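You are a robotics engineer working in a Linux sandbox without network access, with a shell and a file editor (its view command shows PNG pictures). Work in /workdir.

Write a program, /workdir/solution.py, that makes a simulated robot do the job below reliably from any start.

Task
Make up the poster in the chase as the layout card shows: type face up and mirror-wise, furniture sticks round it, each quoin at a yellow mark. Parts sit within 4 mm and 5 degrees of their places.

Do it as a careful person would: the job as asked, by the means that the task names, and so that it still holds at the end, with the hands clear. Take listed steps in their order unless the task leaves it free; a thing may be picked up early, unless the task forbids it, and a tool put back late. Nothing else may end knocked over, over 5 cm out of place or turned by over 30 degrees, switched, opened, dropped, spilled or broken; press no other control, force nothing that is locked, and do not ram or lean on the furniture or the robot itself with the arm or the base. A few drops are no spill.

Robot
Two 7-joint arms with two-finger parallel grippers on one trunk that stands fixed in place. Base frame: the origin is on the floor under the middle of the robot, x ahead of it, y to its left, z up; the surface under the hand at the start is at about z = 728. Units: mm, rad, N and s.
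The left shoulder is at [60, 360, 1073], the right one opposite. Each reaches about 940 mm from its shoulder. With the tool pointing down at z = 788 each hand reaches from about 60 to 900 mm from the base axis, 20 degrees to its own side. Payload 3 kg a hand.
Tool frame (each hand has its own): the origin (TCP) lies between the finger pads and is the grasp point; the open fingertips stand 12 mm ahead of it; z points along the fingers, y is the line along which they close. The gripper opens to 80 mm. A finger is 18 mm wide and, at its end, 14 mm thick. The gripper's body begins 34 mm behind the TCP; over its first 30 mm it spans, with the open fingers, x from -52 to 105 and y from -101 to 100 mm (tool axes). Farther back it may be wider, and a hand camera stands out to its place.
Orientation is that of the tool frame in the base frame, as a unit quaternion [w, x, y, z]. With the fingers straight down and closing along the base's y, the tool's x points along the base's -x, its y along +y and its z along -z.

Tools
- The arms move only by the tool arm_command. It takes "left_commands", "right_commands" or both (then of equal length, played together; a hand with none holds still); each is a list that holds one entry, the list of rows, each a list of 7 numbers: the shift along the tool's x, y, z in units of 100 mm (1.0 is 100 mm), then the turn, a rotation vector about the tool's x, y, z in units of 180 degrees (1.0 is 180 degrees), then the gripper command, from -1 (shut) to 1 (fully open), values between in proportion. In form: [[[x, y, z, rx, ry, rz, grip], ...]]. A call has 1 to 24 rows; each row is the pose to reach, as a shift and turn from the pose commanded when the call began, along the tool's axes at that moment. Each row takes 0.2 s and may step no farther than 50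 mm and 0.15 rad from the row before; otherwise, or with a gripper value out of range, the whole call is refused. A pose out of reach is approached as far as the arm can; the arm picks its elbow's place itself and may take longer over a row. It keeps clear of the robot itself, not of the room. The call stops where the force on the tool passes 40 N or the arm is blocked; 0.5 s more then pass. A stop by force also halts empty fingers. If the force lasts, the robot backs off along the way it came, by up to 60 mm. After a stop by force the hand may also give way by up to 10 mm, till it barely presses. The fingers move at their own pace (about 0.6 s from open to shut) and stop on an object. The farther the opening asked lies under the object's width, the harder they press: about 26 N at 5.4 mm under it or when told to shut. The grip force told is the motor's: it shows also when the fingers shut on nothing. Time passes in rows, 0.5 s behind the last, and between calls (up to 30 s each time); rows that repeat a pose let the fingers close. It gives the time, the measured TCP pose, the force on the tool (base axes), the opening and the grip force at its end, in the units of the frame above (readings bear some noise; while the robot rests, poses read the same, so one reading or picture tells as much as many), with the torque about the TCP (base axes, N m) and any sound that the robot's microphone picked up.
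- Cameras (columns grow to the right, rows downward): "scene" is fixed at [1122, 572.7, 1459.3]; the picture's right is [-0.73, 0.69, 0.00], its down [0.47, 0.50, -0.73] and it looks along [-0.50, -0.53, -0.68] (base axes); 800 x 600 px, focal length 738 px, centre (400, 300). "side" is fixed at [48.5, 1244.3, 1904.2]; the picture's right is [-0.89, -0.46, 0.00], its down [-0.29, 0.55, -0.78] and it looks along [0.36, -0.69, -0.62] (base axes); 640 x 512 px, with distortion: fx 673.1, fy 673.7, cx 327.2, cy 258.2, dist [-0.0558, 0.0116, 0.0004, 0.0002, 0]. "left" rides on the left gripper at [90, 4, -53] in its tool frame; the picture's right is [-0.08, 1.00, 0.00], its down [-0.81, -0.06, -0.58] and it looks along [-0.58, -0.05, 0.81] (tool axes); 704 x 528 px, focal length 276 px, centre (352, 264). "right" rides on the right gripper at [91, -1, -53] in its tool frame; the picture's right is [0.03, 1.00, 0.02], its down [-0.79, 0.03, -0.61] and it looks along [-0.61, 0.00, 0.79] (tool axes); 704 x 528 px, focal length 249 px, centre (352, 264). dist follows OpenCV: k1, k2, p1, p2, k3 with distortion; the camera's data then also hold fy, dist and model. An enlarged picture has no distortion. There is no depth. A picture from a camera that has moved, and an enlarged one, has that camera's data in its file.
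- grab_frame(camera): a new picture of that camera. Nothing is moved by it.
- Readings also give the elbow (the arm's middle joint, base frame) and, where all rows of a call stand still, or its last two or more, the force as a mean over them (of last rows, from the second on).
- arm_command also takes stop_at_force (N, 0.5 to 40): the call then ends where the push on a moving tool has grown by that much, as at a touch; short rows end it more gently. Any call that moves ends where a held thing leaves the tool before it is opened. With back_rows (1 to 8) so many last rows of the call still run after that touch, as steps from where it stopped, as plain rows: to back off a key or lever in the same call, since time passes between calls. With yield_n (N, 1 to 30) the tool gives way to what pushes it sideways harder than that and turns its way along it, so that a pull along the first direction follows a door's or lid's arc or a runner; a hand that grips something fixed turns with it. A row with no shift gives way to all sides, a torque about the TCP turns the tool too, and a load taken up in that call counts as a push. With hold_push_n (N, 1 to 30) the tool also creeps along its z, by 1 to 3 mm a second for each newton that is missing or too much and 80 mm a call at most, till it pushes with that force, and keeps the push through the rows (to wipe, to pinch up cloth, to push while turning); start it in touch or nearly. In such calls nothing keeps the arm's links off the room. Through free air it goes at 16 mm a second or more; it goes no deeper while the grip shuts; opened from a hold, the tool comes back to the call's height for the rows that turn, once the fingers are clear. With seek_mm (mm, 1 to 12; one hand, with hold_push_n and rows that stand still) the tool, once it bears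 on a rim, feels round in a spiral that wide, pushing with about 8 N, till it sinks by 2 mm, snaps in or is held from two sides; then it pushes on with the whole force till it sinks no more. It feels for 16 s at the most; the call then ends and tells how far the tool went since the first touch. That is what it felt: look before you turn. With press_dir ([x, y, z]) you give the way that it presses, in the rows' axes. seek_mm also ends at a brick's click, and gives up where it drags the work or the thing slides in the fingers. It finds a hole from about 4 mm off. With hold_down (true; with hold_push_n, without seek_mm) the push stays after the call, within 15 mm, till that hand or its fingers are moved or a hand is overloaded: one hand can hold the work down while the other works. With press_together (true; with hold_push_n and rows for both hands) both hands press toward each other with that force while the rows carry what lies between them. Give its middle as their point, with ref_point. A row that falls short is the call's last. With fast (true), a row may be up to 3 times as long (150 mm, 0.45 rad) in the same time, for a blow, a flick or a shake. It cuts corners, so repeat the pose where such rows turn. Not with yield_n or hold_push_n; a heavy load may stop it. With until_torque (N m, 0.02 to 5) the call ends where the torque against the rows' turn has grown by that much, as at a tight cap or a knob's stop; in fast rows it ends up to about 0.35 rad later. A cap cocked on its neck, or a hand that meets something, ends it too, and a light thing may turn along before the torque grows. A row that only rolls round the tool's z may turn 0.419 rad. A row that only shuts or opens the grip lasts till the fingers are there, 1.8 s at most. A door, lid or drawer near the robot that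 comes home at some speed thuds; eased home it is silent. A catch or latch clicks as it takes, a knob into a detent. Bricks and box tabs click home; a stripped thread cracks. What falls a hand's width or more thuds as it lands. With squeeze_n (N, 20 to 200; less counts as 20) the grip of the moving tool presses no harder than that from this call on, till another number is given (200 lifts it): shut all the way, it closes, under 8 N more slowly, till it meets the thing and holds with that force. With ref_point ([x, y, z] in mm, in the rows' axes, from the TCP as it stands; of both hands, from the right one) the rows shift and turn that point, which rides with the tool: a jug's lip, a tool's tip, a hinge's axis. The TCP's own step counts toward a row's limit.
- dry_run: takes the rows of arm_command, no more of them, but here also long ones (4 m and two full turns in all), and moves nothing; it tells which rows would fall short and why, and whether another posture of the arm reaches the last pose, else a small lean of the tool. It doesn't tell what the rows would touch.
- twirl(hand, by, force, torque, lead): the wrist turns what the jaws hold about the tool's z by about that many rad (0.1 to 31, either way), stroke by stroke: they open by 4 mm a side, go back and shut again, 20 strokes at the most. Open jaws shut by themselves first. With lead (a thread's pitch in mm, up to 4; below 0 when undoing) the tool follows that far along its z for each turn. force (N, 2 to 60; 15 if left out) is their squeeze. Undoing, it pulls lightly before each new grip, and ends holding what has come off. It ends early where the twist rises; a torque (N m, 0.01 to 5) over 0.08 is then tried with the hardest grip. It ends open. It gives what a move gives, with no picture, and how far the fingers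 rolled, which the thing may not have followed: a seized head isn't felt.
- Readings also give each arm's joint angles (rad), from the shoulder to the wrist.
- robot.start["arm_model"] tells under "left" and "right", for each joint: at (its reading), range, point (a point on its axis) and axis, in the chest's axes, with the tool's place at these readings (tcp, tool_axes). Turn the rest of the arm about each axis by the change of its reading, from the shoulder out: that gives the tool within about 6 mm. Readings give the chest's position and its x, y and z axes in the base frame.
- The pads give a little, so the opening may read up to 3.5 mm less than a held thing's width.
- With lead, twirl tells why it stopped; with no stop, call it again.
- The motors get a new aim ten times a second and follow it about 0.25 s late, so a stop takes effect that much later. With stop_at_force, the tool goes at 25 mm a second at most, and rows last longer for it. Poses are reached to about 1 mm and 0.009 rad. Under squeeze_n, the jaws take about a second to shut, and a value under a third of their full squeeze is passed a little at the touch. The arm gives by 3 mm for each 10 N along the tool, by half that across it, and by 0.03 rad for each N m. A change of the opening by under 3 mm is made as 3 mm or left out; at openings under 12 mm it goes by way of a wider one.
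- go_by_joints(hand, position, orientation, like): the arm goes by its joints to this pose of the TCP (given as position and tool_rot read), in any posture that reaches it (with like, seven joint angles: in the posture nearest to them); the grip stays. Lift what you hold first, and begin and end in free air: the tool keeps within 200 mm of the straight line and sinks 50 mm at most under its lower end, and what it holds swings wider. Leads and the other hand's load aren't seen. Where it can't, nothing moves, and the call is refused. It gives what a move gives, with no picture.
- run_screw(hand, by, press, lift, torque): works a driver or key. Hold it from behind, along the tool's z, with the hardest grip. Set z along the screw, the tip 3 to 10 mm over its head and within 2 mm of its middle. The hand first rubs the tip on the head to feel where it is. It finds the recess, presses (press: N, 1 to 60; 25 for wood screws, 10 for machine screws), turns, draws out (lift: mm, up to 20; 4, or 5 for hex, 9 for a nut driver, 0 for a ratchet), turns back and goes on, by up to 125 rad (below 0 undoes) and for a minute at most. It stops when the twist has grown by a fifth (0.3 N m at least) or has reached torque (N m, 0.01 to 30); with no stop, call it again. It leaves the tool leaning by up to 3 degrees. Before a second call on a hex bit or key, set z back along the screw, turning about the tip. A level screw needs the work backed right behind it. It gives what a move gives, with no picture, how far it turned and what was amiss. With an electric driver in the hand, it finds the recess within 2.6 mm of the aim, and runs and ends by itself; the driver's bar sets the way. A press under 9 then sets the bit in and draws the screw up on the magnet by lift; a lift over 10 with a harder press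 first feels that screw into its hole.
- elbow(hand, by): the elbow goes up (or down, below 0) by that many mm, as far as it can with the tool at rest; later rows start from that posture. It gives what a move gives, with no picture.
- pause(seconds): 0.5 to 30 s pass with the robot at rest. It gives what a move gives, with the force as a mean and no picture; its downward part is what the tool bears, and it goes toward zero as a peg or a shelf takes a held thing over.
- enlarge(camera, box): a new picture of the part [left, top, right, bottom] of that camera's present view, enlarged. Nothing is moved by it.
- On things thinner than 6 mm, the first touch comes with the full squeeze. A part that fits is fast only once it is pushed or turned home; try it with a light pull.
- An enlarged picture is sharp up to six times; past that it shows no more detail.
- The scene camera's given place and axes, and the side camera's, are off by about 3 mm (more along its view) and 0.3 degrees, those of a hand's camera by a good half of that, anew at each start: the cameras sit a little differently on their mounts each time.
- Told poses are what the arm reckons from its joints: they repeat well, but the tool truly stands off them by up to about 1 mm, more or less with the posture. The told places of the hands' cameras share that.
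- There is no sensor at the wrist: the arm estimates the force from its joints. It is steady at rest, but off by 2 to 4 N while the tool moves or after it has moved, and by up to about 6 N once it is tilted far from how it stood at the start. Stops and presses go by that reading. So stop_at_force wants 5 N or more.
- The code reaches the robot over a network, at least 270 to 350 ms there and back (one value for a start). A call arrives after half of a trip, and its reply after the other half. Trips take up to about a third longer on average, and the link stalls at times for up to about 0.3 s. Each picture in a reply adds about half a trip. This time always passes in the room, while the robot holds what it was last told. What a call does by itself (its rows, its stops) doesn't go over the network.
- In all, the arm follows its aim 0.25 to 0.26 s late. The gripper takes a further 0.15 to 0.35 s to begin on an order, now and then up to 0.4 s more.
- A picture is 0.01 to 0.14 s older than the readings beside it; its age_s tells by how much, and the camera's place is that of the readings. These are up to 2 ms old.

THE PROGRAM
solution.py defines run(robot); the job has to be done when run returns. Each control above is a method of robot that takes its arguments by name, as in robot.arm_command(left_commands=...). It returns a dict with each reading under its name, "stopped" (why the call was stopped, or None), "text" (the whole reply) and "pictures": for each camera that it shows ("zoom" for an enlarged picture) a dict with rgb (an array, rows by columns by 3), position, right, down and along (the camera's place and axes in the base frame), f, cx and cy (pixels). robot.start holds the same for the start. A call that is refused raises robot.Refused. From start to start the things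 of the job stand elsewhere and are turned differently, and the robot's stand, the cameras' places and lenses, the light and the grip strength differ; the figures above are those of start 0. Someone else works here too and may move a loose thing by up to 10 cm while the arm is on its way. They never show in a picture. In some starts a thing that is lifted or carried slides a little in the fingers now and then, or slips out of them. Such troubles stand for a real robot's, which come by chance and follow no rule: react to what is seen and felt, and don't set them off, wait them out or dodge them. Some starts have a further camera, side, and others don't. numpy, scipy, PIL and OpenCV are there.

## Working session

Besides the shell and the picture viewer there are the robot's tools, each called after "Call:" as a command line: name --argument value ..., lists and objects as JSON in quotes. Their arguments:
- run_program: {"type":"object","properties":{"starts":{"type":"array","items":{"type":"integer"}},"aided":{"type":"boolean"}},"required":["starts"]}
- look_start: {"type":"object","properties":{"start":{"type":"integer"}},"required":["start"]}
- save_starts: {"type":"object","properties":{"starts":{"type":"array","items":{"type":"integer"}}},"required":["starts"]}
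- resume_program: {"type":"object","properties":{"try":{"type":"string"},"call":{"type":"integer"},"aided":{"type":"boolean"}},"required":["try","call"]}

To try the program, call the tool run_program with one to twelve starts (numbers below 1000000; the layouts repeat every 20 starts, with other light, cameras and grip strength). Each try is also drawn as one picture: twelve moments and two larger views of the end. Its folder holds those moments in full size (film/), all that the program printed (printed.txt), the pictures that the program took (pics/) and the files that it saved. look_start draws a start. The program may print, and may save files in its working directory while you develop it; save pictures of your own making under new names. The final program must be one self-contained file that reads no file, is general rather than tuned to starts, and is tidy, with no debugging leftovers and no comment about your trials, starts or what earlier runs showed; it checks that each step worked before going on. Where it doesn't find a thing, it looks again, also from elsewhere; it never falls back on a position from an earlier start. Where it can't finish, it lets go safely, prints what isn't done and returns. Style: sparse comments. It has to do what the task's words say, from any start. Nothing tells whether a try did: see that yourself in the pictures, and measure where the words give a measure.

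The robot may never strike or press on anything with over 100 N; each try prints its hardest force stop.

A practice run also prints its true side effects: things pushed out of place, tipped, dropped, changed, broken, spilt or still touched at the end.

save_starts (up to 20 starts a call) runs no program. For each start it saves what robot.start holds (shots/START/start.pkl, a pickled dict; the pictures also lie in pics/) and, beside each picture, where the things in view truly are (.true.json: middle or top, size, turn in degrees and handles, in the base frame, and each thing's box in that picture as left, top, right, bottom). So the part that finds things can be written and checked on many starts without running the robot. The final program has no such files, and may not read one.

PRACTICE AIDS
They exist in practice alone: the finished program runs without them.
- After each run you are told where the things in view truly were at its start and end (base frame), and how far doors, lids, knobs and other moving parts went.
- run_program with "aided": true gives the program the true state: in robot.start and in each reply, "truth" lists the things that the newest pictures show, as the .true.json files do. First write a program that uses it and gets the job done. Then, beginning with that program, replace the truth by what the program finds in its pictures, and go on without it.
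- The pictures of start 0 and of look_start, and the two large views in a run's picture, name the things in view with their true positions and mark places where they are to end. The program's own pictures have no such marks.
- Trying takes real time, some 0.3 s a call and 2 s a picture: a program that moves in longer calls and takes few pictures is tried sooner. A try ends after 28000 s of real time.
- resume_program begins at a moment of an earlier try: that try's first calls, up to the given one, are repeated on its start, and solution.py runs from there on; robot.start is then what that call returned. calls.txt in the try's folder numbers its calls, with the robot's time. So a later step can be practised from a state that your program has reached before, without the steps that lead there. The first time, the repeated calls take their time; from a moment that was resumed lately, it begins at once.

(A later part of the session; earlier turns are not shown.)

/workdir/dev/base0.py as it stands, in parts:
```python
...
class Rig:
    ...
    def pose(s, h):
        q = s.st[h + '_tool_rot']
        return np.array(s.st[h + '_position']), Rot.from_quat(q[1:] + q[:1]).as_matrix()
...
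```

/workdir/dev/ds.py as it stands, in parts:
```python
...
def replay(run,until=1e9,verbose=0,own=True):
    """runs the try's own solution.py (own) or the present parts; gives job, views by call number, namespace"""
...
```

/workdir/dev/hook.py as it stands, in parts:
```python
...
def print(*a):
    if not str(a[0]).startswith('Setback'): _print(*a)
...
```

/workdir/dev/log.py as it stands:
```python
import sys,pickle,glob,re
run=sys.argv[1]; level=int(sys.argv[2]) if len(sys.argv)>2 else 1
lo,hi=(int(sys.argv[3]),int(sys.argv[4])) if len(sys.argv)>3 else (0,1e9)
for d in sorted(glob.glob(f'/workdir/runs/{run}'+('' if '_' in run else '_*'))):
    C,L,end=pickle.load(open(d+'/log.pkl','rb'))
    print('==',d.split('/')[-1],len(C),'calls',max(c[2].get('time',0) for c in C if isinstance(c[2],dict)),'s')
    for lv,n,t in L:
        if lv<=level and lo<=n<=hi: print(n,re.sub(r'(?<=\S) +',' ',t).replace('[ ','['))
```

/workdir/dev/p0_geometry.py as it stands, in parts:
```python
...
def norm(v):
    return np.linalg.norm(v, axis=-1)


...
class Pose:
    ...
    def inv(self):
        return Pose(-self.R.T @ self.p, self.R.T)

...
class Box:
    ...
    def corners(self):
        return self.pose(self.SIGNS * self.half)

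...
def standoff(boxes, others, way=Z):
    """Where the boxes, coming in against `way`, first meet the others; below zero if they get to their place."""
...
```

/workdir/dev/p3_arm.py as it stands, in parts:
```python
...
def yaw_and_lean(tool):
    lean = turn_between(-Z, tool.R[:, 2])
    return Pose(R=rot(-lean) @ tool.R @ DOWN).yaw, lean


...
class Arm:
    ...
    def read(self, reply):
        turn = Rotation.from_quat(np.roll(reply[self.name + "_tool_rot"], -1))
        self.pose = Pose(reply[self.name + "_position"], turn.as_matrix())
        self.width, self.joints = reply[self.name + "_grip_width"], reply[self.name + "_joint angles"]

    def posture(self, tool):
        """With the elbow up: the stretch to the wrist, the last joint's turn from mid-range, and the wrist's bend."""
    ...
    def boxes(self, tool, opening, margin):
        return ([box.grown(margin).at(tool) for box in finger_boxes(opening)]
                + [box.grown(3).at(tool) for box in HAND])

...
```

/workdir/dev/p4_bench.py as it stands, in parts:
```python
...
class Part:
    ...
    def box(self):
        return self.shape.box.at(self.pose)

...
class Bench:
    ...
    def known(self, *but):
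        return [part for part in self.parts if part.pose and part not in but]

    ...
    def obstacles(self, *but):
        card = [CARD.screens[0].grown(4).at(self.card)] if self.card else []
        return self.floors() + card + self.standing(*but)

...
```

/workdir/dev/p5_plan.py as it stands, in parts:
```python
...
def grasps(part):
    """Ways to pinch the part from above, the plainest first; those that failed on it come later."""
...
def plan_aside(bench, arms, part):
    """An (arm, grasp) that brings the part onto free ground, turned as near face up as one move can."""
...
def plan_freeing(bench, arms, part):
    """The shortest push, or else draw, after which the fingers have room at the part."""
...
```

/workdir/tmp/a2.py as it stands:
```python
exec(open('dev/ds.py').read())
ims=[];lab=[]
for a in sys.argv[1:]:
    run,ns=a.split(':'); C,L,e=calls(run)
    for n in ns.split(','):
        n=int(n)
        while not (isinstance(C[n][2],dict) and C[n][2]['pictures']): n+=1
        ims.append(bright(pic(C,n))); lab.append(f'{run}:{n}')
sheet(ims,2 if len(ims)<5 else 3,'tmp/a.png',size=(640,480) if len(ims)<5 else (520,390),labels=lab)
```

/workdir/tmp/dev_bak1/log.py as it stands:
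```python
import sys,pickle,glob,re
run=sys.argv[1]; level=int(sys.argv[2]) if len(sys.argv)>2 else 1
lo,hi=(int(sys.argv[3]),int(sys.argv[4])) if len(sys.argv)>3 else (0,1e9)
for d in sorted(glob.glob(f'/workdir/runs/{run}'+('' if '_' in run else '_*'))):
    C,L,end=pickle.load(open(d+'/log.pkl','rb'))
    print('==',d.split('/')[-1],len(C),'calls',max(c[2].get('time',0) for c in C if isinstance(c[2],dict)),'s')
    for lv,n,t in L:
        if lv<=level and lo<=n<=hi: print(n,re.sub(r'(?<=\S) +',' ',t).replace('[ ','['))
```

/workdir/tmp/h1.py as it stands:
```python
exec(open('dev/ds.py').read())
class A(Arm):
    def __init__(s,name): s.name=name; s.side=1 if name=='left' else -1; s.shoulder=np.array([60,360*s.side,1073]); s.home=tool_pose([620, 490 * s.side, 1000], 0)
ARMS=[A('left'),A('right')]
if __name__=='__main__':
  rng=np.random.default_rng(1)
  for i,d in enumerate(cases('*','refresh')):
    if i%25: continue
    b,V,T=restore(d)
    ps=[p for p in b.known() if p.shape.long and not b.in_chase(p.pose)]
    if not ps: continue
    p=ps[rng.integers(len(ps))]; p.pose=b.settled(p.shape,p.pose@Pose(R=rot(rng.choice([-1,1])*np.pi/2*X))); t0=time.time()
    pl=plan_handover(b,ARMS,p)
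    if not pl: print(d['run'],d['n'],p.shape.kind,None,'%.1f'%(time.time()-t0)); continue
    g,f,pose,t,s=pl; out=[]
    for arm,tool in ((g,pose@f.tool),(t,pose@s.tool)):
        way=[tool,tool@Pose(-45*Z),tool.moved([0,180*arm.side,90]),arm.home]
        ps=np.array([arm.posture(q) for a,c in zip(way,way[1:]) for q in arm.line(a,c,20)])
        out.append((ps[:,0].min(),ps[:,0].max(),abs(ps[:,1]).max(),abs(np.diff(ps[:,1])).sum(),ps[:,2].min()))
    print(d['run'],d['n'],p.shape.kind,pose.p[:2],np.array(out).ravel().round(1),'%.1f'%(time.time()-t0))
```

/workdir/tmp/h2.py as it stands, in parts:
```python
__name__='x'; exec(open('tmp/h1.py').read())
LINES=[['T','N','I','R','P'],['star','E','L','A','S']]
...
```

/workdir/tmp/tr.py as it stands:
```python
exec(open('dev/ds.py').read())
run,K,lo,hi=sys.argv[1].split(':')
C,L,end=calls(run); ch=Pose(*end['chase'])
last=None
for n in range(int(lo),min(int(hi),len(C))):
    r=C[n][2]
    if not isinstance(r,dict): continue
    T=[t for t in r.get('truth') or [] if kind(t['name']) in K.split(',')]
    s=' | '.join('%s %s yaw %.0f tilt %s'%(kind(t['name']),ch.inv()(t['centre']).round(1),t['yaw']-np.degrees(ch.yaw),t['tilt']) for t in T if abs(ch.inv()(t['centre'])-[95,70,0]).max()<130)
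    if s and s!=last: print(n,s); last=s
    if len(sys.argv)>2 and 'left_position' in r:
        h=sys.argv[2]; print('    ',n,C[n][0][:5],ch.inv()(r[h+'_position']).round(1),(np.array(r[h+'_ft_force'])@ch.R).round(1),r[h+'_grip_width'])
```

Call:
run_program --starts '[2,9,10,11]' --aided true

```text
start 2: the program ran to its end; ended at 1853 s after 779 calls; force stops 0; side effects: none; picture: runs/014_start2/film.png
truly, at the start (base frame, mm): wide furniture stick middle [468.0, -254.0, 746.0], turned -94.0 degrees; wide furniture stick middle [553.0, -271.0, 746.0], turned -131.0 degrees; poster letter t middle [724.0, -85.0, 750.0], turned -63.0 degrees; poster letter n middle [429.0, 52.0, 750.0], turned 47.0 degrees; poster letter i middle [422.0, 157.0, 750.0], turned -71.0 degrees; poster letter r middle [652.0, 221.0, 750.0], turned 106.0 degrees; poster letter p middle [546.0, 319.0, 750.0], turned 172.0 degrees; star ornament middle [628.0, 109.0, 750.0], turned 160.0 degrees; poster letter e middle [544.0, 106.0, 750.0], turned -108.0 degrees; poster letter l middle [734.0, -11.0, 750.0], turned -43.0 degrees; poster letter a middle [505.0, 170.0, 750.0], turned 96.0 degrees; poster letter s middle [642.0, 283.0, 750.0], turned -94.0 degrees; thick brass rule middle [643.0, -273.0, 750.0], turned 88.0 degrees; narrow furniture stick middle [750.0, -235.0, 746.0], turned -128.0 degrees; narrow furniture stick middle [554.0, -413.0, 746.0], turned -1.0 degrees; poster quoin middle [436.0, -55.0, 747.0], turned 99.0 degrees
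truly, at the end (base frame, mm): wide furniture stick middle [578.0, 35.0, 752.0], turned -178.0 degrees; wide furniture stick middle [641.0, -42.0, 752.0], turned -88.0 degrees; poster letter t middle [607.0, 11.0, 756.0], turned -88.0 degrees; poster letter n middle [608.0, -20.0, 756.0], turned -88.0 degrees; poster letter i middle [609.0, -44.0, 756.0], turned -88.0 degrees; poster letter r middle [610.0, -67.0, 756.0], turned -88.0 degrees; poster letter p middle [611.0, -98.0, 756.0], turned -88.0 degrees; star ornament middle [559.0, 12.0, 756.0], turned -88.0 degrees; poster letter e middle [560.0, -13.0, 756.0], turned -88.0 degrees; poster letter l middle [561.0, -40.0, 756.0], turned -88.0 degrees; poster letter a middle [562.0, -69.0, 756.0], turned -88.0 degrees; poster letter s middle [564.0, -100.0, 756.0], turned -88.0 degrees; thick brass rule middle [585.0, -44.0, 756.0], turned 92.0 degrees; narrow furniture stick middle [583.0, -121.0, 752.0], turned 2.0 degrees; narrow furniture stick middle [534.0, -47.0, 752.0], turned 92.0 degrees; poster quoin middle [584.0, -136.0, 753.0], turned -178.0 degrees
The forme is made up.

start 9: the program ran to its end; ended at 1587 s after 687 calls; force stops 0; side effects: none; picture: runs/014_start9/film.png
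truly, at the start (base frame, mm): wide furniture stick middle [749.0, -246.0, 743.0], turned 76.0 degrees; wide furniture stick middle [590.0, -221.0, 743.0], turned 102.0 degrees; poster letter t middle [428.0, 267.0, 747.0], turned 170.0 degrees; poster letter n middle [432.0, 201.0, 747.0], turned -129.0 degrees; poster letter i middle [670.0, 329.0, 747.0], turned -144.0 degrees; poster letter r middle [601.0, 167.0, 747.0], turned 69.0 degrees; poster letter p middle [408.0, 431.0, 747.0], turned 136.0 degrees; star ornament middle [532.0, 152.0, 747.0], turned -179.0 degrees; poster letter e middle [737.0, 292.0, 747.0], turned -40.0 degrees; poster letter l middle [588.0, 312.0, 747.0], turned -30.0 degrees; poster letter a middle [438.0, -176.0, 747.0], turned 54.0 degrees; poster letter s middle [476.0, -256.0, 747.0], turned -107.0 degrees; thick brass rule middle [534.0, -244.0, 747.0], turned 105.0 degrees; narrow furniture stick middle [647.0, -272.0, 743.0], turned 85.0 degrees; narrow furniture stick middle [437.0, 26.0, 743.0], turned -60.0 degrees; poster quoin middle [524.0, 348.0, 744.0], turned -37.0 degrees
truly, at the end (base frame, mm): wide furniture stick middle [666.0, 7.0, 749.0], turned 94.0 degrees; wide furniture stick middle [602.0, 83.0, 749.0], turned -176.0 degrees; poster letter t middle [631.0, 59.0, 753.0], turned -86.0 degrees; poster letter n middle [633.0, 28.0, 753.0], turned -86.0 degrees; poster letter i middle [634.0, 4.0, 753.0], turned 94.0 degrees; poster letter r middle [636.0, -19.0, 753.0], turned -86.0 degrees; poster letter p middle [638.0, -50.0, 753.0], turned -86.0 degrees; star ornament middle [583.0, 59.0, 753.0], turned -86.0 degrees; poster letter e middle [584.0, 33.0, 753.0], turned -86.0 degrees; poster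 letter l middle [586.0, 7.0, 753.0], turned -86.0 degrees; poster letter a middle [588.0, -22.0, 753.0], turned -86.0 degrees; poster letter s middle [590.0, -53.0, 753.0], turned -86.0 degrees; thick brass rule middle [610.0, 3.0, 753.0], turned 94.0 degrees; narrow furniture stick middle [611.0, -73.0, 749.0], turned 4.0 degrees; narrow furniture stick middle [559.0, 0.0, 749.0], turned -86.0 degrees; poster quoin middle [544.0, -2.0, 750.0], turned 94.0 degrees
The forme is made up.

start 10: the program ran to its end; ended at 1612 s after 755 calls; force stops 0; side effects: none; picture: runs/014_start10/film.png
truly, at the start (base frame, mm): wide furniture stick middle [734.0, -128.0, 738.0], turned -83.0 degrees; wide furniture stick middle [650.0, -173.0, 738.0], turned -113.0 degrees; poster letter t middle [554.0, -355.0, 742.0], turned 154.0 degrees; poster letter n middle [460.0, 255.0, 742.0], turned -116.0 degrees; poster letter i middle [717.0, 269.0, 742.0], turned 51.0 degrees; poster letter r middle [562.0, 319.0, 742.0], turned 61.0 degrees; poster letter p middle [589.0, 428.0, 742.0], turned -9.0 degrees; star ornament middle [552.0, 247.0, 742.0], turned 68.0 degrees; poster letter e middle [457.0, 315.0, 742.0], turned 2.0 degrees; poster letter l middle [648.0, 202.0, 742.0], turned 65.0 degrees; poster letter a middle [466.0, 459.0, 742.0], turned -11.0 degrees; poster letter s middle [444.0, 25.0, 742.0], turned -13.0 degrees; thick brass rule middle [595.0, -188.0, 742.0], turned -94.0 degrees; narrow furniture stick middle [542.0, -232.0, 738.0], turned -90.0 degrees; narrow furniture stick middle [425.0, -199.0, 738.0], turned -92.0 degrees; poster quoin middle [417.0, -66.0, 739.0], turned -157.0 degrees
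truly, at the end (base frame, mm): wide furniture stick middle [734.0, -128.0, 738.0], turned -83.0 degrees; wide furniture stick middle [599.0, 126.0, 744.0], turned -3.0 degrees; poster letter t middle [628.0, 99.0, 748.0], turned -93.0 degrees; poster letter n middle [626.0, 69.0, 748.0], turned -93.0 degrees; poster letter i middle [624.0, 44.0, 748.0], turned -93.0 degrees; poster letter r middle [623.0, 21.0, 748.0], turned -93.0 degrees; poster letter p middle [621.0, -10.0, 748.0], turned -93.0 degrees; star ornament middle [579.0, 105.0, 748.0], turned -93.0 degrees; poster letter e middle [578.0, 79.0, 748.0], turned -93.0 degrees; poster letter l middle [576.0, 53.0, 748.0], turned -93.0 degrees; poster letter a middle [575.0, 23.0, 748.0], turned -93.0 degrees; poster letter s middle [573.0, -8.0, 748.0], turned -93.0 degrees; thick brass rule middle [600.0, 46.0, 748.0], turned -93.0 degrees; narrow furniture stick middle [590.0, -30.0, 744.0], turned 177.0 degrees; narrow furniture stick middle [547.0, 49.0, 744.0], turned -93.0 degrees; poster quoin middle [532.0, 50.0, 745.0], turned 87.0 degrees
Not done: head stick

start 11: the program ran to its end; ended at 2298 s after 960 calls; force stops 0; side effects: none; picture: runs/014_start11/film.png
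truly, at the start (base frame, mm): wide furniture stick middle [705.0, -180.0, 729.0], turned 83.0 degrees; wide furniture stick middle [526.0, -398.0, 729.0], turned 48.0 degrees; poster letter t middle [433.0, -249.0, 732.0], turned 166.0 degrees; poster letter n middle [627.0, 386.0, 732.0], turned 44.0 degrees; poster letter i middle [470.0, 184.0, 732.0], turned -66.0 degrees; poster letter r middle [465.0, 249.0, 732.0], turned 75.0 degrees; poster letter p middle [461.0, 414.0, 732.0], turned -92.0 degrees; star ornament middle [416.0, 344.0, 732.0], turned 108.0 degrees; poster letter e middle [627.0, 225.0, 732.0], turned 112.0 degrees; poster letter l middle [544.0, 297.0, 732.0], turned 83.0 degrees; poster letter a middle [724.0, 329.0, 732.0], turned -86.0 degrees; poster letter s middle [709.0, 117.0, 732.0], turned -108.0 degrees; thick brass rule middle [623.0, -203.0, 732.0], turned 95.0 degrees; narrow furniture stick middle [556.0, -233.0, 729.0], turned -77.0 degrees; narrow furniture stick middle [501.0, -228.0, 729.0], turned -78.0 degrees; poster quoin middle [395.0, -87.0, 729.0], turned 75.0 degrees
truly, at the end (base frame, mm): wide furniture stick middle [536.0, 102.0, 735.0], turned -170.0 degrees; wide furniture stick middle [609.0, 33.0, 735.0], turned -80.0 degrees; poster letter t middle [568.0, 82.0, 738.0], turned -80.0 degrees; poster letter n middle [574.0, 52.0, 738.0], turned -80.0 degrees; poster letter i middle [578.0, 27.0, 738.0], turned -80.0 degrees; poster letter r middle [582.0, 4.0, 738.0], turned -80.0 degrees; poster letter p middle [587.0, -26.0, 738.0], turned -80.0 degrees; star ornament middle [416.0, 344.0, 732.0], turned 108.0 degrees; poster letter e middle [627.0, 225.0, 732.0], turned 112.0 degrees; poster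 letter l middle [544.0, 297.0, 732.0], turned 83.0 degrees; poster letter a middle [724.0, 329.0, 732.0], turned -86.0 degrees; poster letter s middle [709.0, 117.0, 732.0], turned -108.0 degrees; thick brass rule middle [540.0, 28.0, 738.0], turned -80.0 degrees; narrow furniture stick middle [555.0, -233.0, 729.0], turned -77.0 degrees; narrow furniture stick middle [501.0, -228.0, 729.0], turned -78.0 degrees; poster quoin middle [395.0, -87.0, 729.0], turned 75.0 degrees
Not done: rule, sort star, sort E, sort L, sort A, sort S, foot stick, right stick, foot quoin, right quoin
```

```bash
cd /workdir; F='play|inspect|slide|refresh'; python3 dev/log.py 014_start10 1 44 260| grep -v -E "$F" | cut -c1-100 | head -40; python3 dev/log.py 014_start11 1 300 600| grep -v -E "$F" | cut -c1-100 | head -60
```

```text
== 014_start10 756 calls 1611.1 s
52 INJECT drop wide [-0.01 -0.01 0. ]
55 SETBACK the part slipped
55 CHORE hunt ['wide'] 1
63    found ('0.96', array([601.44, 121.24, 24.79]), array([-0.12, -0.3 , 0.95]))
69 CHORE fill ['left stick'] 2
79 INJECT drop wide [1.63 -17.02 0.03]
82 SETBACK the part slipped
82 CHORE hunt ['wide'] 1
88    found ('0.98', array([581.93, 126.12, 30.28]), array([0.01, -0. , -1. ]))
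94 CHORE fill ['left stick'] 3
103 INJECT drop wide [-23.74 -26.07 -0.01]
106 SETBACK the part slipped
106 CHORE hunt ['wide'] 1
113    found ('0.95', array([575.53, 185.47, 8.14]), array([-0., -0., 1.]))
119 CHORE fill ['left stick'] 4
129 INJECT drop wide [-7.17 -10.3 0. ]
132 SETBACK the part slipped
132 CHORE hunt ['wide'] 1
138    found ('0.97', array([589.7 , 134.78, 30.11]), array([-0.01, 0. , -1. ]))
144 CHORE fill ['left stick'] 5
153 INJECT drop wide [0. 0. 0.]
156 SETBACK the part slipped
156 CHORE hunt ['wide'] 1
163    found ('0.90', array([597.43, 106.65, 16.59]), array([-0., -1., -0.]))
169 CHORE fill ['left stick'] 6
184    handover [-1.65 0.33 0.09]
191 CHORE lay_aside ['right'] 1
191    aside wide [0. 0. -1.] [660. -180. 738.1]
200 CHORE fill ['left stick'] 7
217 SETBACK no way to take hold of the wide
217 CHORE hunt ['wide'] 1
224    found ('0.96', array([733.79, -127.93, 8.62]), array([0., 0., -1.]))
230 CHORE fill ['head stick'] 2
230 SETBACK no way to take hold of the wide
230 CHORE hunt ['wide'] 1
236    found ('0.98', array([733.84, -128.24, 8.79]), array([-0., 0., -1.]))
242 CHORE fill ['head stick'] 3
242 SETBACK no way to take hold of the wide
242 CHORE hunt ['wide'] 1
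== 014_start11 961 calls 2297.1 s
300 CHORE fill ['sort N'] 2
326 INJECT drop I [0.21 -1.12 0. ]
329 SETBACK the part slipped
329 CHORE hunt ['I'] 1
335    found ('0.73', array([588.76, 8.52, 23.37]), array([0.88, -0.47, 0.02]))
341 CHORE fill ['sort I'] 2
349 CHORE lay_aside ['left'] 1
349    aside I [0.3 0. 0.96] [420. 0. 734.4]
353 SETBACK the arm fell short
356 CHORE lay_aside ['left'] 2
356    aside I [0.4 -0.1 0.91] [620. 380. 736.73]
365 CHORE hunt ['I'] 1
371    found ('0.97', array([624.99, 379.28, 12.48]), array([-0., 0., 1.]))
377 CHORE fill ['sort I'] 3
404 INJECT drop R [-83.96 21.83 0.01]
407 SETBACK the part slipped
407 CHORE hunt ['R'] 1
413    found ('0.86', array([593.84, 91.94, 39.66]), array([0. , -0.3 , 0.95]))
419 CHORE fill ['sort R'] 2
465 INJECT drop rule [0.01 -0. 0. ]
468 SETBACK the part slipped
468 CHORE hunt ['rule'] 1
474    found ('0.74', array([516.24, 38.33, 18.24]), array([0.13, -0.99, 0.07]))
480 CHORE fill ['rule'] 2
488 CHORE lay_aside ['left'] 1
488    aside rule [0. -1. 0.] [480. 200. 723.91]
497 CHORE fill ['rule'] 3
497 SETBACK no way to take hold of the rule
498 CHORE hunt ['rule'] 1
505    found ('0.67', array([479.62, 200.37, 3.28]), array([-0., -1., 0.]))
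511 CHORE fill ['rule'] 4
524    handover [0.49 0.23 -0.68]
532 CHORE lay_aside ['right'] 1
532    aside rule [0. 0. 1.] [660. -160. 732.56]
534    hold 0.90 42 [-1.56 0.11 5.18] [0.25 4.66 -0.24]
541 CHORE fill ['rule'] 5
550 INJECT drop rule [-4.12 2.64 -0. ]
553 SETBACK the part slipped
553 CHORE hunt ['rule'] 1
559    found ('0.76', array([540.48, 27.47, 17.57]), array([0.12, -0.99, 0.08]))
565 CHORE fill ['rule'] 6
575 CHORE hunt ['rule'] 1
582    found ('0.72', array([541.11, 27.8 , 17.74]), array([0.12, -0.99, 0.11]))
588 CHORE fill ['rule'] 7
597 CHORE hunt ['rule'] 1
```

```bash
cd /workdir && python3 dev/log.py 014_start11 3 553 600| grep -v -E "chase|refresh [A-Zw]" | cut -c1-110; python3 tmp/tr.py 014_start11:rule:462:490;  python3 tmp/tr.py 014_start11:rule:548:600; python3 tmp/a2.py 014_start11:554,556,558,566,571; cat > tmp/h3.py <<'E'
__name__='x'; exec(open('tmp/h1.py').read())
job,views,ns=replay('014_start10',44)
b=Bench(); B=job.bench; Q=lambda p: p and Pose(p.p,p.R)
b.chase,b.card,b.table,b.ground=Q(B.chase),Q(B.card),B.table,B.ground
for p,q in zip(b.parts,B.parts): p.pose=Q(q.pose)
pickle.dump(dict(chase=(b.chase.p,b.chase.R),card=(b.card.p,b.card.R),table=b.table,ground=b.ground,parts=[(p.pose and (p.pose.p,p.pose.R),None) for p in b.parts],views=[]),open('tmp/b10.pkl','wb'))
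p=min(b.known(),key=lambda p:norm(p.pose.p[:2]-[734,-128])); print(b.card.inv()(p.box.corners()).round())
print(plan_aside(b,ARMS,p),plan_freeing(b,ARMS,p))
ob=b.obstacles(p)
for cost,g in grasps(p):
    t=p.pose@g.approach
    if standoff(ARMS[0].boxes(t,g.width+5,1.2),ob,-t.R[:,2])<0: print(round(cost),g.tool.p,yaw_and_lean(t)[1],[np.round(a.posture(t),2) for a in ARMS])
E
python3 tmp/h3.py | head -30
```

```text
== 014_start11 961 calls 2297.1 s
553 SETBACK the part slipped
553 CHORE hunt ['rule'] 1
559    tumbled rule [0.76 0.76 0.76 0.76]
559    found ('0.76', array([540.48, 27.47, 17.57]), array([0.12, -0.99, 0.08]))
559    refresh rule [0.81 0.81] 0.77 [-0.03 -0.02 0.05]
559 CHORE inspect [] 15
565    refresh rule [0.77 0.77] 0.74 [-0.09 0.26 0.01]
565 CHORE fill ['rule'] 6
570    slide rule [-28.61 -4.74 0. ] press 0 short 0.4 [-0.06 0.35 0. ]
575    refresh rule [0. 0.] -0.04 None
575 CHORE hunt ['rule'] 1
582    tumbled rule [0.72 0.72 0.72 0.72]
582    tumbled rule [0.72 0.72 0.72 0.72]
582    tumbled rule [0.72 0.72 0.72 0.72]
582    found ('0.72', array([541.11, 27.8 , 17.74]), array([0.12, -0.99, 0.11]))
582    refresh rule [0.77 0.77] 0.73 [-0. -0.01 0.02]
582 CHORE inspect [] 16
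588    refresh rule [0.7 0.7] 0.67 [0.02 0.24 -0.14]
588 CHORE fill ['rule'] 7
592    slide rule [-28.62 -4.67 0. ] press 0 short -0.5 [-0.06 0.35 0. ]
597    refresh rule [0. 0.] -0.04 None
597 CHORE hunt ['rule'] 1
465 rule [90.8 76.2 38.2] yaw -38 tilt 1
466 rule [94.5 68.4 30.3] yaw -39 tilt 20
467 rule [70.5 41.1 12.3] yaw -19 tilt 88
488 rule [69.5 41.3 31.3] yaw -19 tilt 88
550 rule [84.1 78.4 41.2] yaw 0 tilt 0
551 rule [84.5 63.  11.3] yaw -1 tilt 90
593 rule [84.3 62.1 11.3] yaw 0 tilt 90
[[162. -21.   2.]
 [162. -21.  18.]
 [166. -42.   2.]
 [166. -42.  18.]
 [ 25. -47.   2.]
 [ 25. -47.  18.]
 [ 29. -68.   2.]
 [ 29. -68.  18.]]
None None
```

View /workdir/tmp/a.png

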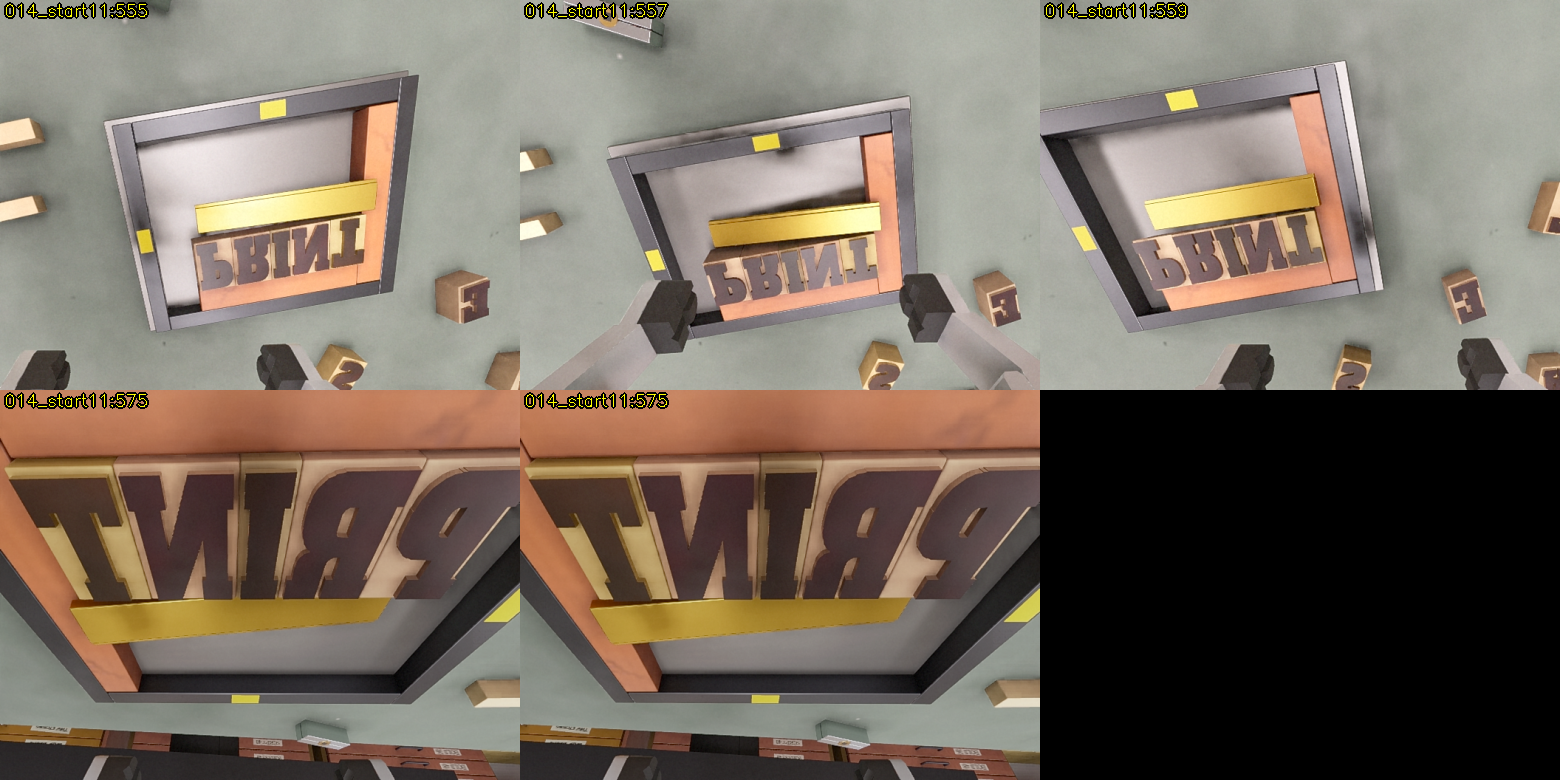

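```bash
cd /workdir && wc -l dev/p*.py && cat dev/p0_geometry.py dev/p1_things.py
```

```text
  122 dev/p0_geometry.py
  179 dev/p1_things.py
  244 dev/p2_vision.py
  166 dev/p3_arm.py
  204 dev/p4_bench.py
  222 dev/p5_plan.py
  476 dev/p6_job.py
 1613 total
"""Makes up the PRINT SALE forme in the chase. Units: mm, rad, N."""
import collections
import functools
import itertools

import cv2
import numpy as np
from scipy.spatial.transform import Rotation

X, Y, Z = np.eye(3)


# ---------------------------------------------------------------- geometry

def rot(vector):
    return cv2.Rodrigues(np.array(vector, float))[0]


def rot_z(angle):
    return rot([0, 0, angle])


def turn_between(a, b):
    axis = np.cross(a, b)
    return unit(axis) * np.arctan2(norm(axis), a @ b)


def with_on_top(up):
    return rot(turn_between(up, Z) if up[2] > -0.999 else np.pi * X)


def rotvec(matrix):
    return Rotation.from_matrix(matrix).as_rotvec()


def norm(v):
    return np.linalg.norm(v, axis=-1)


def unit(v):
    return v / (norm(v)[..., None] + 1e-12)


def wrap(angle):
    return (angle + np.pi) % (2 * np.pi) - np.pi


class Pose:
    def __init__(self, p=(0, 0, 0), R=np.eye(3)):
        self.p, self.R = np.array(p, float), np.array(R, float)

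    def __matmul__(self, other):
        return Pose(self(other.p), self.R @ other.R)

    def __call__(self, points):
        return np.asarray(points, float) @ self.R.T + self.p

    def inv(self):
        return Pose(-self.R.T @ self.p, self.R.T)

    def moved(self, shift=(0, 0, 0), turn=(0, 0, 0)):
        return Pose(self.p + shift, rot(turn) @ self.R)

    @property
    def yaw(self):
        return np.arctan2(self.R[1, 0] - self.R[0, 1], self.R[0, 0] + self.R[1, 1])


class Box:
    SIGNS = np.array(list(itertools.product((-1, 1), repeat=3)))

    def __init__(self, pose, half):
        self.pose, self.half = pose, np.array(half, float)

    @staticmethod
    def between(a, b):
        return Box(Pose(np.add(a, b) / 2), np.abs(np.subtract(b, a)) / 2)

    def at(self, pose):
        return Box(pose @ self.pose, self.half)

    def grown(self, by):
        return Box(self.pose, self.half + by)

    def corners(self):
        return self.pose(self.SIGNS * self.half)

    def hides(self, points, eye):
        start = (points - self.pose.p) @ self.pose.R
        way = (eye - points) @ self.pose.R + 1e-9
        a, b = (0.2 - self.half - start) / way, (self.half - 0.2 - start) / way
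        enter, leave = np.minimum(a, b).max(1), np.maximum(a, b).min(1)
        return (enter < leave) & (leave > 0) & (enter < 1)


def separations(boxes, others):
    """For each pair of boxes and each axis that may part them: the axis, their distance and the least that parts."""
    a, b = np.broadcast_arrays(np.array([box.pose.R.T for box in boxes])[:, None],
                               np.array([box.pose.R.T for box in others]))
    crossed = np.cross(a[:, :, :, None], b[:, :, None]).reshape(*a.shape[:2], 9, 3)
    axes = np.concatenate([a, b, np.where(norm(crossed)[..., None] > 0.01, unit(crossed), Z)], 2)
    between = np.array([box.pose.p for box in boxes])[:, None] - [box.pose.p for box in others]
    least = (np.abs(axes @ a.swapaxes(2, 3)) @ np.array([box.half for box in boxes])[:, None, :, None]
             + np.abs(axes @ b.swapaxes(2, 3)) @ np.array([box.half for box in others])[..., None])
    return axes, (axes @ between[..., None])[..., 0], least[..., 0]


def clearance(boxes, others, shifts=np.zeros(3)):
    """The least gap to the others after each of the shifts; below zero where they overlap."""
    axes, apart, least = separations(boxes, others)
    return (np.abs(apart + np.inner(shifts, axes)) - least).max(-1).min((-1, -2))


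def standoff(boxes, others, way=Z):
    """Where the boxes, coming in against `way`, first meet the others; below zero if they get to their place."""
    axes, apart, least = separations(boxes, others)
    rate = axes @ way + 1e-9
    a, b = (least - apart) / rate, (-least - apart) / rate
    first, last = np.maximum(a, b).min(-1), np.minimum(a, b).max(-1)
    return first[first > last].max(initial=-1e3)


# ---------------------------------------------------------------- the things

class Shape:
    """A solid as points on its edges, each with its tangent and the normals of its two faces."""

    def __init__(self, kind, size, blocks, outlines=(), screens=(), symmetries=(), bevel=0):
        self.kind, self.size = kind, np.array(size, float)
        self.box, self.long = Box(Pose(), self.size / 2), size[0] > 5 * size[1]
        self.blocks, self.screens = list(blocks), list(blocks) + list(screens)
        self.symmetries = [np.eye(3)] + [rot(np.pi * axis) for axis in symmetries]
        lines = []
        for block, i, s, t in itertools.product(blocks, range(3), (-1, 1), (-1, 1)):
            along, n1, n2 = np.roll(np.eye(3), -i, 0) * [[1], [s], [t]]
            a, b = block.pose(block.half * [n1 + n2 - along, n1 + n2 + along])
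            lines.append((a, b, n1, n2))
        for pose, polygon in outlines:
            corners, up = pose(np.c_[polygon, np.zeros(len(polygon))]), pose.R[:, 2]
            lines += [(a, b, up, up + bevel * np.cross(unit(a - b), up))
                      for a, b in zip(corners, np.roll(corners, 1, 0))]
        rows, spacing = [], 1 if self.long else 2.5
        for a, b, n1, n2 in lines:
            count = int(min(norm(b - a) / spacing, 2 * np.sqrt(norm(b - a))))
            rows += [(a + (b - a) * (k + 0.75) / (count + 0.5), unit(b - a), n1, n2) for k in range(count)]
        rows = np.array(rows)
        self.points, self.tangents, self.normals = rows[:, 0], rows[:, 1], rows[:, 2:]
        ends = self.long & (np.abs(self.tangents[:, 1]) > 0.9)
        self.weights = 1 + ends * 12 / size[1]
        self.crease_weights = np.where(ends, self.weights, 0.15 if bevel else 0.5)

    def uprightness(self, up):
        """1 with the right side on top, 0 on a side, -1 face down."""
        return max((turn @ up)[2] for turn in self.symmetries)

    def twins(self, pose):
        return [pose @ Pose(R=turn) for turn in self.symmetries]

    def lookalikes(self, pose):
        if self.long:
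            return [pose @ Pose(shift * X) for shift in range(-28, 29, 4) if shift]
        return [pose @ Pose(R=rot_z(np.pi))] if len(self.symmetries) == 1 else []


TYPE_HIGH, BODY, MEASURE, FURNITURE_HIGH = 23.3, 42.0, 139.0, 16.0

# Width of each sort and the outline of its face, seen from above; ";" starts a counter.
GLYPHS = {
    "T": (29, "-7.2,-19.5 -7.2,-11.5 -5,-11 -5,11.2 -7.1,11.2 -7.2,7.6 -13,7.6 -13,19.5 13,19.5 13,7.6 "
              "7.2,7.6 7.1,11.2 5,11.2 5,-11 7.2,-11.5 7.2,-19.5"),
    "N": (33, "-13.3,-19.5 -13.3,11 -15,11.5 -15,19.5 -4.1,19.5 -4.1,11.5 -5.6,11.1 -5.6,0 3.1,19.5 15,19.5 "
              "15,11.5 13.4,11 13.4,-11.1 15,-11.6 15,-19.5 4.1,-19.5 4.1,-11.5 5.6,-11.2 5.6,2 -4,-19.5"),
    "I": (16, "6.5,-19.5 -6.5,-19.5 -6.5,-11.6 -4.9,-11.1 -4.9,11.1 -6.5,11.6 -6.5,19.5 6.5,19.5 6.5,11.6 "
              "4.9,11.1 4.9,-11.1 6.5,-11.6"),
    "R": (31, "-14,-19.5 -14,-11.7 -12.5,-11.3 -11.8,-4 -9,-1.3 -11.5,1.4 -12.6,4.8 -12.6,11.4 -11,16 "
              "-8.7,18.1 -4.5,19.5 14,19.5 14,11.5 12.3,11.1 12.3,-11.1 14,-11.6 14,-19.5 -0.6,-19.5 "
              "-0.6,-11.7 1.7,-11.3 1.7,-3.3 -0.7,-3.3 -2.2,-5.1 -2.4,-19.5; "
              "1.5,3.2 1.5,11.3 -0.9,11.3 -2.2,9.8 -2.2,4.6 -1.2,3.3"),
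    "P": (30, "-2.9,-19.5 -2.9,-11.5 0.7,-11.2 0.7,-4.4 -7.8,-3.5 -11.6,-0.8 -13.5,4.2 -13.5,10.3 -11.9,15.8 "
              "-9.7,18 -6.1,19.5 13.5,19.5 13.5,11.6 11.5,11 11.5,-11 13.4,-11.6 13.4,-19.5; "
              "-1.6,3.2 0.8,3.3 0.8,11.3 -1.4,11.3 -2.6,10 -2.6,4.7"),
    "star": (24, "6.5,-9.5 0,-5.1 -6.5,-9.5 -4.4,-1.9 -10.4,2.8 -2.8,3.1 0,10.5 2.8,3.1 10.4,2.8 4.4,-1.9"),
    "E": (27, "-12,-19.5 -12,-3.4 -4.2,-3.4 -4,-11.2 0.4,-11.2 0.4,-2.9 -2.7,-2.2 -2.7,3.1 0.4,3.8 0.4,11.2 "
              "-4,11.2 -4.2,4.4 -12,4.4 -12,19.5 12,19.5 12,11.6 10.3,11.2 10.3,-11.2 12,-11.6 12,-19.5"),
    "L": (26, "11.5,-19.5 -11.5,-19.5 -11.5,-6.7 -4.3,-6.7 -4.2,-11.2 -0.3,-11.2 -0.3,11.1 -3.7,11.7 "
              "-3.7,19.5 11.5,19.5 11.5,11.6 9.8,11.1 9.8,-11.1 11.5,-11.6"),
    "A": (33, "15,-19.5 1.8,-19.5 1.8,-11.4 4,-10.9 3.4,-7.3 -1.7,-7.3 -2.2,-10.9 -0.1,-11.4 -0.1,-19.5 "
              "-15,-19.5 -15,-11.4 -13.5,-11 -6.7,19.5 6.9,19.5 13.5,-11 15,-11.4; -0.6,-1.6 2.6,-1.6 1,8.1"),
    "S": (29, "-2.5,-19.5 -7.6,-18.1 -10.9,-15.2 -12.9,-10.3 -12.9,-4.2 -10.8,0.8 -6.9,3.9 -0.3,6.8 0.9,8.5 "
              "0.2,10.4 -3.2,10.4 -4.1,8.2 -11.5,8.2 -11.5,16.6 -4.9,19.3 1.4,19.6 5.4,19.1 9.3,17.2 11.9,14 "
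              "12.9,10.9 12.8,4.5 10.3,-0.7 7.8,-2.8 0.3,-6.3 -0.8,-8 0.2,-10 3.2,-9.8 4.1,-7.3 12.8,-7.3 "
              "12.8,-16.8 6,-19.3"),
}


def rectangle(x, y, width, height):
    return np.array([[-1, -1], [1, -1], [1, 1], [-1, 1]]) * [width / 2, height / 2] + [x, y]


def glyph(name):
    return [np.array([pair.split(",") for pair in loop.split()], float) for loop in GLYPHS[name][1].split(";")]


def type_shape(kind, width, depth, relief, polygons, symmetries, bevel=0):
    top = TYPE_HIGH / 2
    body = Box.between([-width / 2, -depth / 2, -top], [width / 2, depth / 2, top - relief])
    face = Box.between([*polygons[0].min(0), top - relief - 0.2], [*polygons[0].max(0), top])
    outlines = [(Pose(top * Z), polygon) for polygon in polygons]
    return Shape(kind, [width, depth, TYPE_HIGH], [body], outlines, [face], symmetries, bevel)


def stick_shape(kind, width):
    size = np.array([MEASURE, width, FURNITURE_HIGH])
    return Shape(kind, size, [Box(Pose(), size / 2)], symmetries=[Z, X, Y])


def quoin_shape():
    size, turn = np.array([52, 16, 16.3]), np.arange(12) * np.pi / 6
    slots = [(Pose(size / 2 * Z), rectangle(x, 0, 20, 1.2)) for x in (-16, 16)]
    nut = [(Pose((size / 2 + 0.5) * Z), polygon)
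           for polygon in (6.1 * np.c_[np.cos(turn), np.sin(turn)], rectangle(0, 0, 5, 5))]
    return Shape("quoin", size, [Box(Pose(), size / 2)], slots + nut, symmetries=[Z])


SHAPES = {shape.kind: shape for shape in [
    stick_shape("wide", 21), stick_shape("narrow", 13), quoin_shape(),
    type_shape("rule", MEASURE, 6, 3, [rectangle(0, 0, MEASURE, 3)], [Z], 2),
    *(type_shape(name, GLYPHS[name][0], BODY, 2.4, glyph(name), [Z] * (name == "I")) for name in GLYPHS)]}
STOCK = [*SHAPES, "wide", "narrow", "quoin"]

# Chase frame: origin on the bed in the inner corner at foot left, x to the right, y to the head.
INNER_X, INNER_Y, WALL, WALL_HIGH, BED_HIGH, BED_RIM = 191.7, 142.1, 14.0, 16.0, 6.0, 8.0
MIDDLE = np.array([INNER_X / 2, INNER_Y / 2, 0])
MARKS = np.array([[91.7, -WALL / 2, WALL_HIGH + 0.3], [INNER_X + WALL / 2, INNER_Y / 2, WALL_HIGH + 0.3]])


def chase_shape():
    walls = [Box.between([-WALL, -WALL, 0], [0, INNER_Y + WALL, WALL_HIGH]),
             Box.between([INNER_X, -WALL, 0], [INNER_X + WALL, INNER_Y + WALL, WALL_HIGH]),
             Box.between([0, -WALL, 0], [INNER_X, 0, WALL_HIGH]),
             Box.between([0, INNER_Y, 0], [INNER_X, INNER_Y + WALL, WALL_HIGH])]
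    marks = [(Pose(MARKS[0]), rectangle(0, 0, 18, 10)), (Pose(MARKS[1]), rectangle(0, 0, 10, 18))]
    return Shape("chase", [INNER_X, INNER_Y, WALL_HIGH], walls, marks)


CHASE = chase_shape()
BED = Box.between([-WALL - BED_RIM, -WALL - BED_RIM, -BED_HIGH],
                  [INNER_X + WALL + BED_RIM, INNER_Y + WALL + BED_RIM, 0])

# Card frame: origin on the table under the middle of its front edge. It leans back and shows the chase enlarged.
CARD_FACE, CARD_SCALE = Pose([0, 0, 6], rot(np.pi / 3 * X)), 1.5
DRAWING = CARD_FACE @ Pose([-142.8, 28.9, 0])
CARD_MARKS = DRAWING(CARD_SCALE * MARKS * [1, 1, 0])


def card_shape():
    drawn = [rectangle(INNER_X / 2, INNER_Y / 2, INNER_X + rim, INNER_Y + rim) for rim in (0, 2 * WALL)]
    drawn += [rectangle(*MARKS[0, :2], 18, 10), rectangle(*MARKS[1, :2], 10, 18),
              rectangle(MARKS[0, 0], 8.5, 52, 16)]
    outlines = [(CARD_FACE, rectangle(0, 150, 420, 300))] + [(DRAWING, CARD_SCALE * p) for p in drawn]
    board = Box.between([-211, -7, -120], [211, 302, 0]).at(CARD_FACE)
    return Shape("card", [425, 305, 264], [], outlines, [board])


CARD = card_shape()

GAP, WIDE, NARROW, RULE, QUOIN = 0.3, *(SHAPES[kind].size[1] for kind in ("wide", "narrow", "rule", "quoin"))


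class Slot:
    """A part's place in the chase frame, and where it comes to lie when pushed up to the head and the left."""

    def __init__(self, name, kind, packed, play, pushes, upright=False):
        self.name, self.shape, self.pushes = name, SHAPES[kind], pushes
        self.packed = Pose([*packed, self.shape.size[2] / 2], rot_z(np.pi / 2 * upright))
        self.place = self.packed.moved([*play, 0])


def sort_slot(kind, line, before):
    x = WIDE + sum(GLYPHS[name][0] for name in before) + GLYPHS[kind][0] / 2
    y = INNER_Y - WIDE - BODY / 2 - line * (BODY + RULE)
    return Slot("sort " + kind, kind, (x, y), (GAP * (len(before) + 2), -GAP * (2 + 2 * line)), [-X, Y])


def forme(lines):
    """The slots in the order of work: head and left sticks, the type, the other sticks, the quoins."""
    middle, foot = WIDE + MEASURE / 2, INNER_Y - WIDE - 2 * BODY - RULE - NARROW
    side = WIDE + MEASURE + NARROW
    upper, lower = ([sort_slot(kind, n, line[:k]) for k, kind in enumerate(line)] for n, line in enumerate(lines))
    return [Slot("left stick", "wide", (WIDE / 2, INNER_Y / 2), (GAP, 0), [-X], True),
            Slot("head stick", "wide", (middle, INNER_Y - WIDE / 2), (4 * GAP, -GAP), [-X, Y]),
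            *upper,
            Slot("rule", "rule", (middle, INNER_Y - WIDE - BODY - RULE / 2), (4 * GAP, -3 * GAP), [-X, Y]),
            *lower,
            Slot("foot stick", "narrow", (middle + 4 * GAP, foot + NARROW / 2), (0, -5 * GAP), [Y]),
            Slot("right stick", "narrow", (side - NARROW / 2, INNER_Y / 2), (7 * GAP, 0), [-X], True),
            Slot("foot quoin", "quoin", (MARKS[0, 0], foot / 2), (0, GAP + (QUOIN - foot) / 2), []),
            Slot("right quoin", "quoin", ((side + INNER_X) / 2, MARKS[1, 1]),
                 ((INNER_X - side - QUOIN) / 2 - GAP, 0), [], True)]
```

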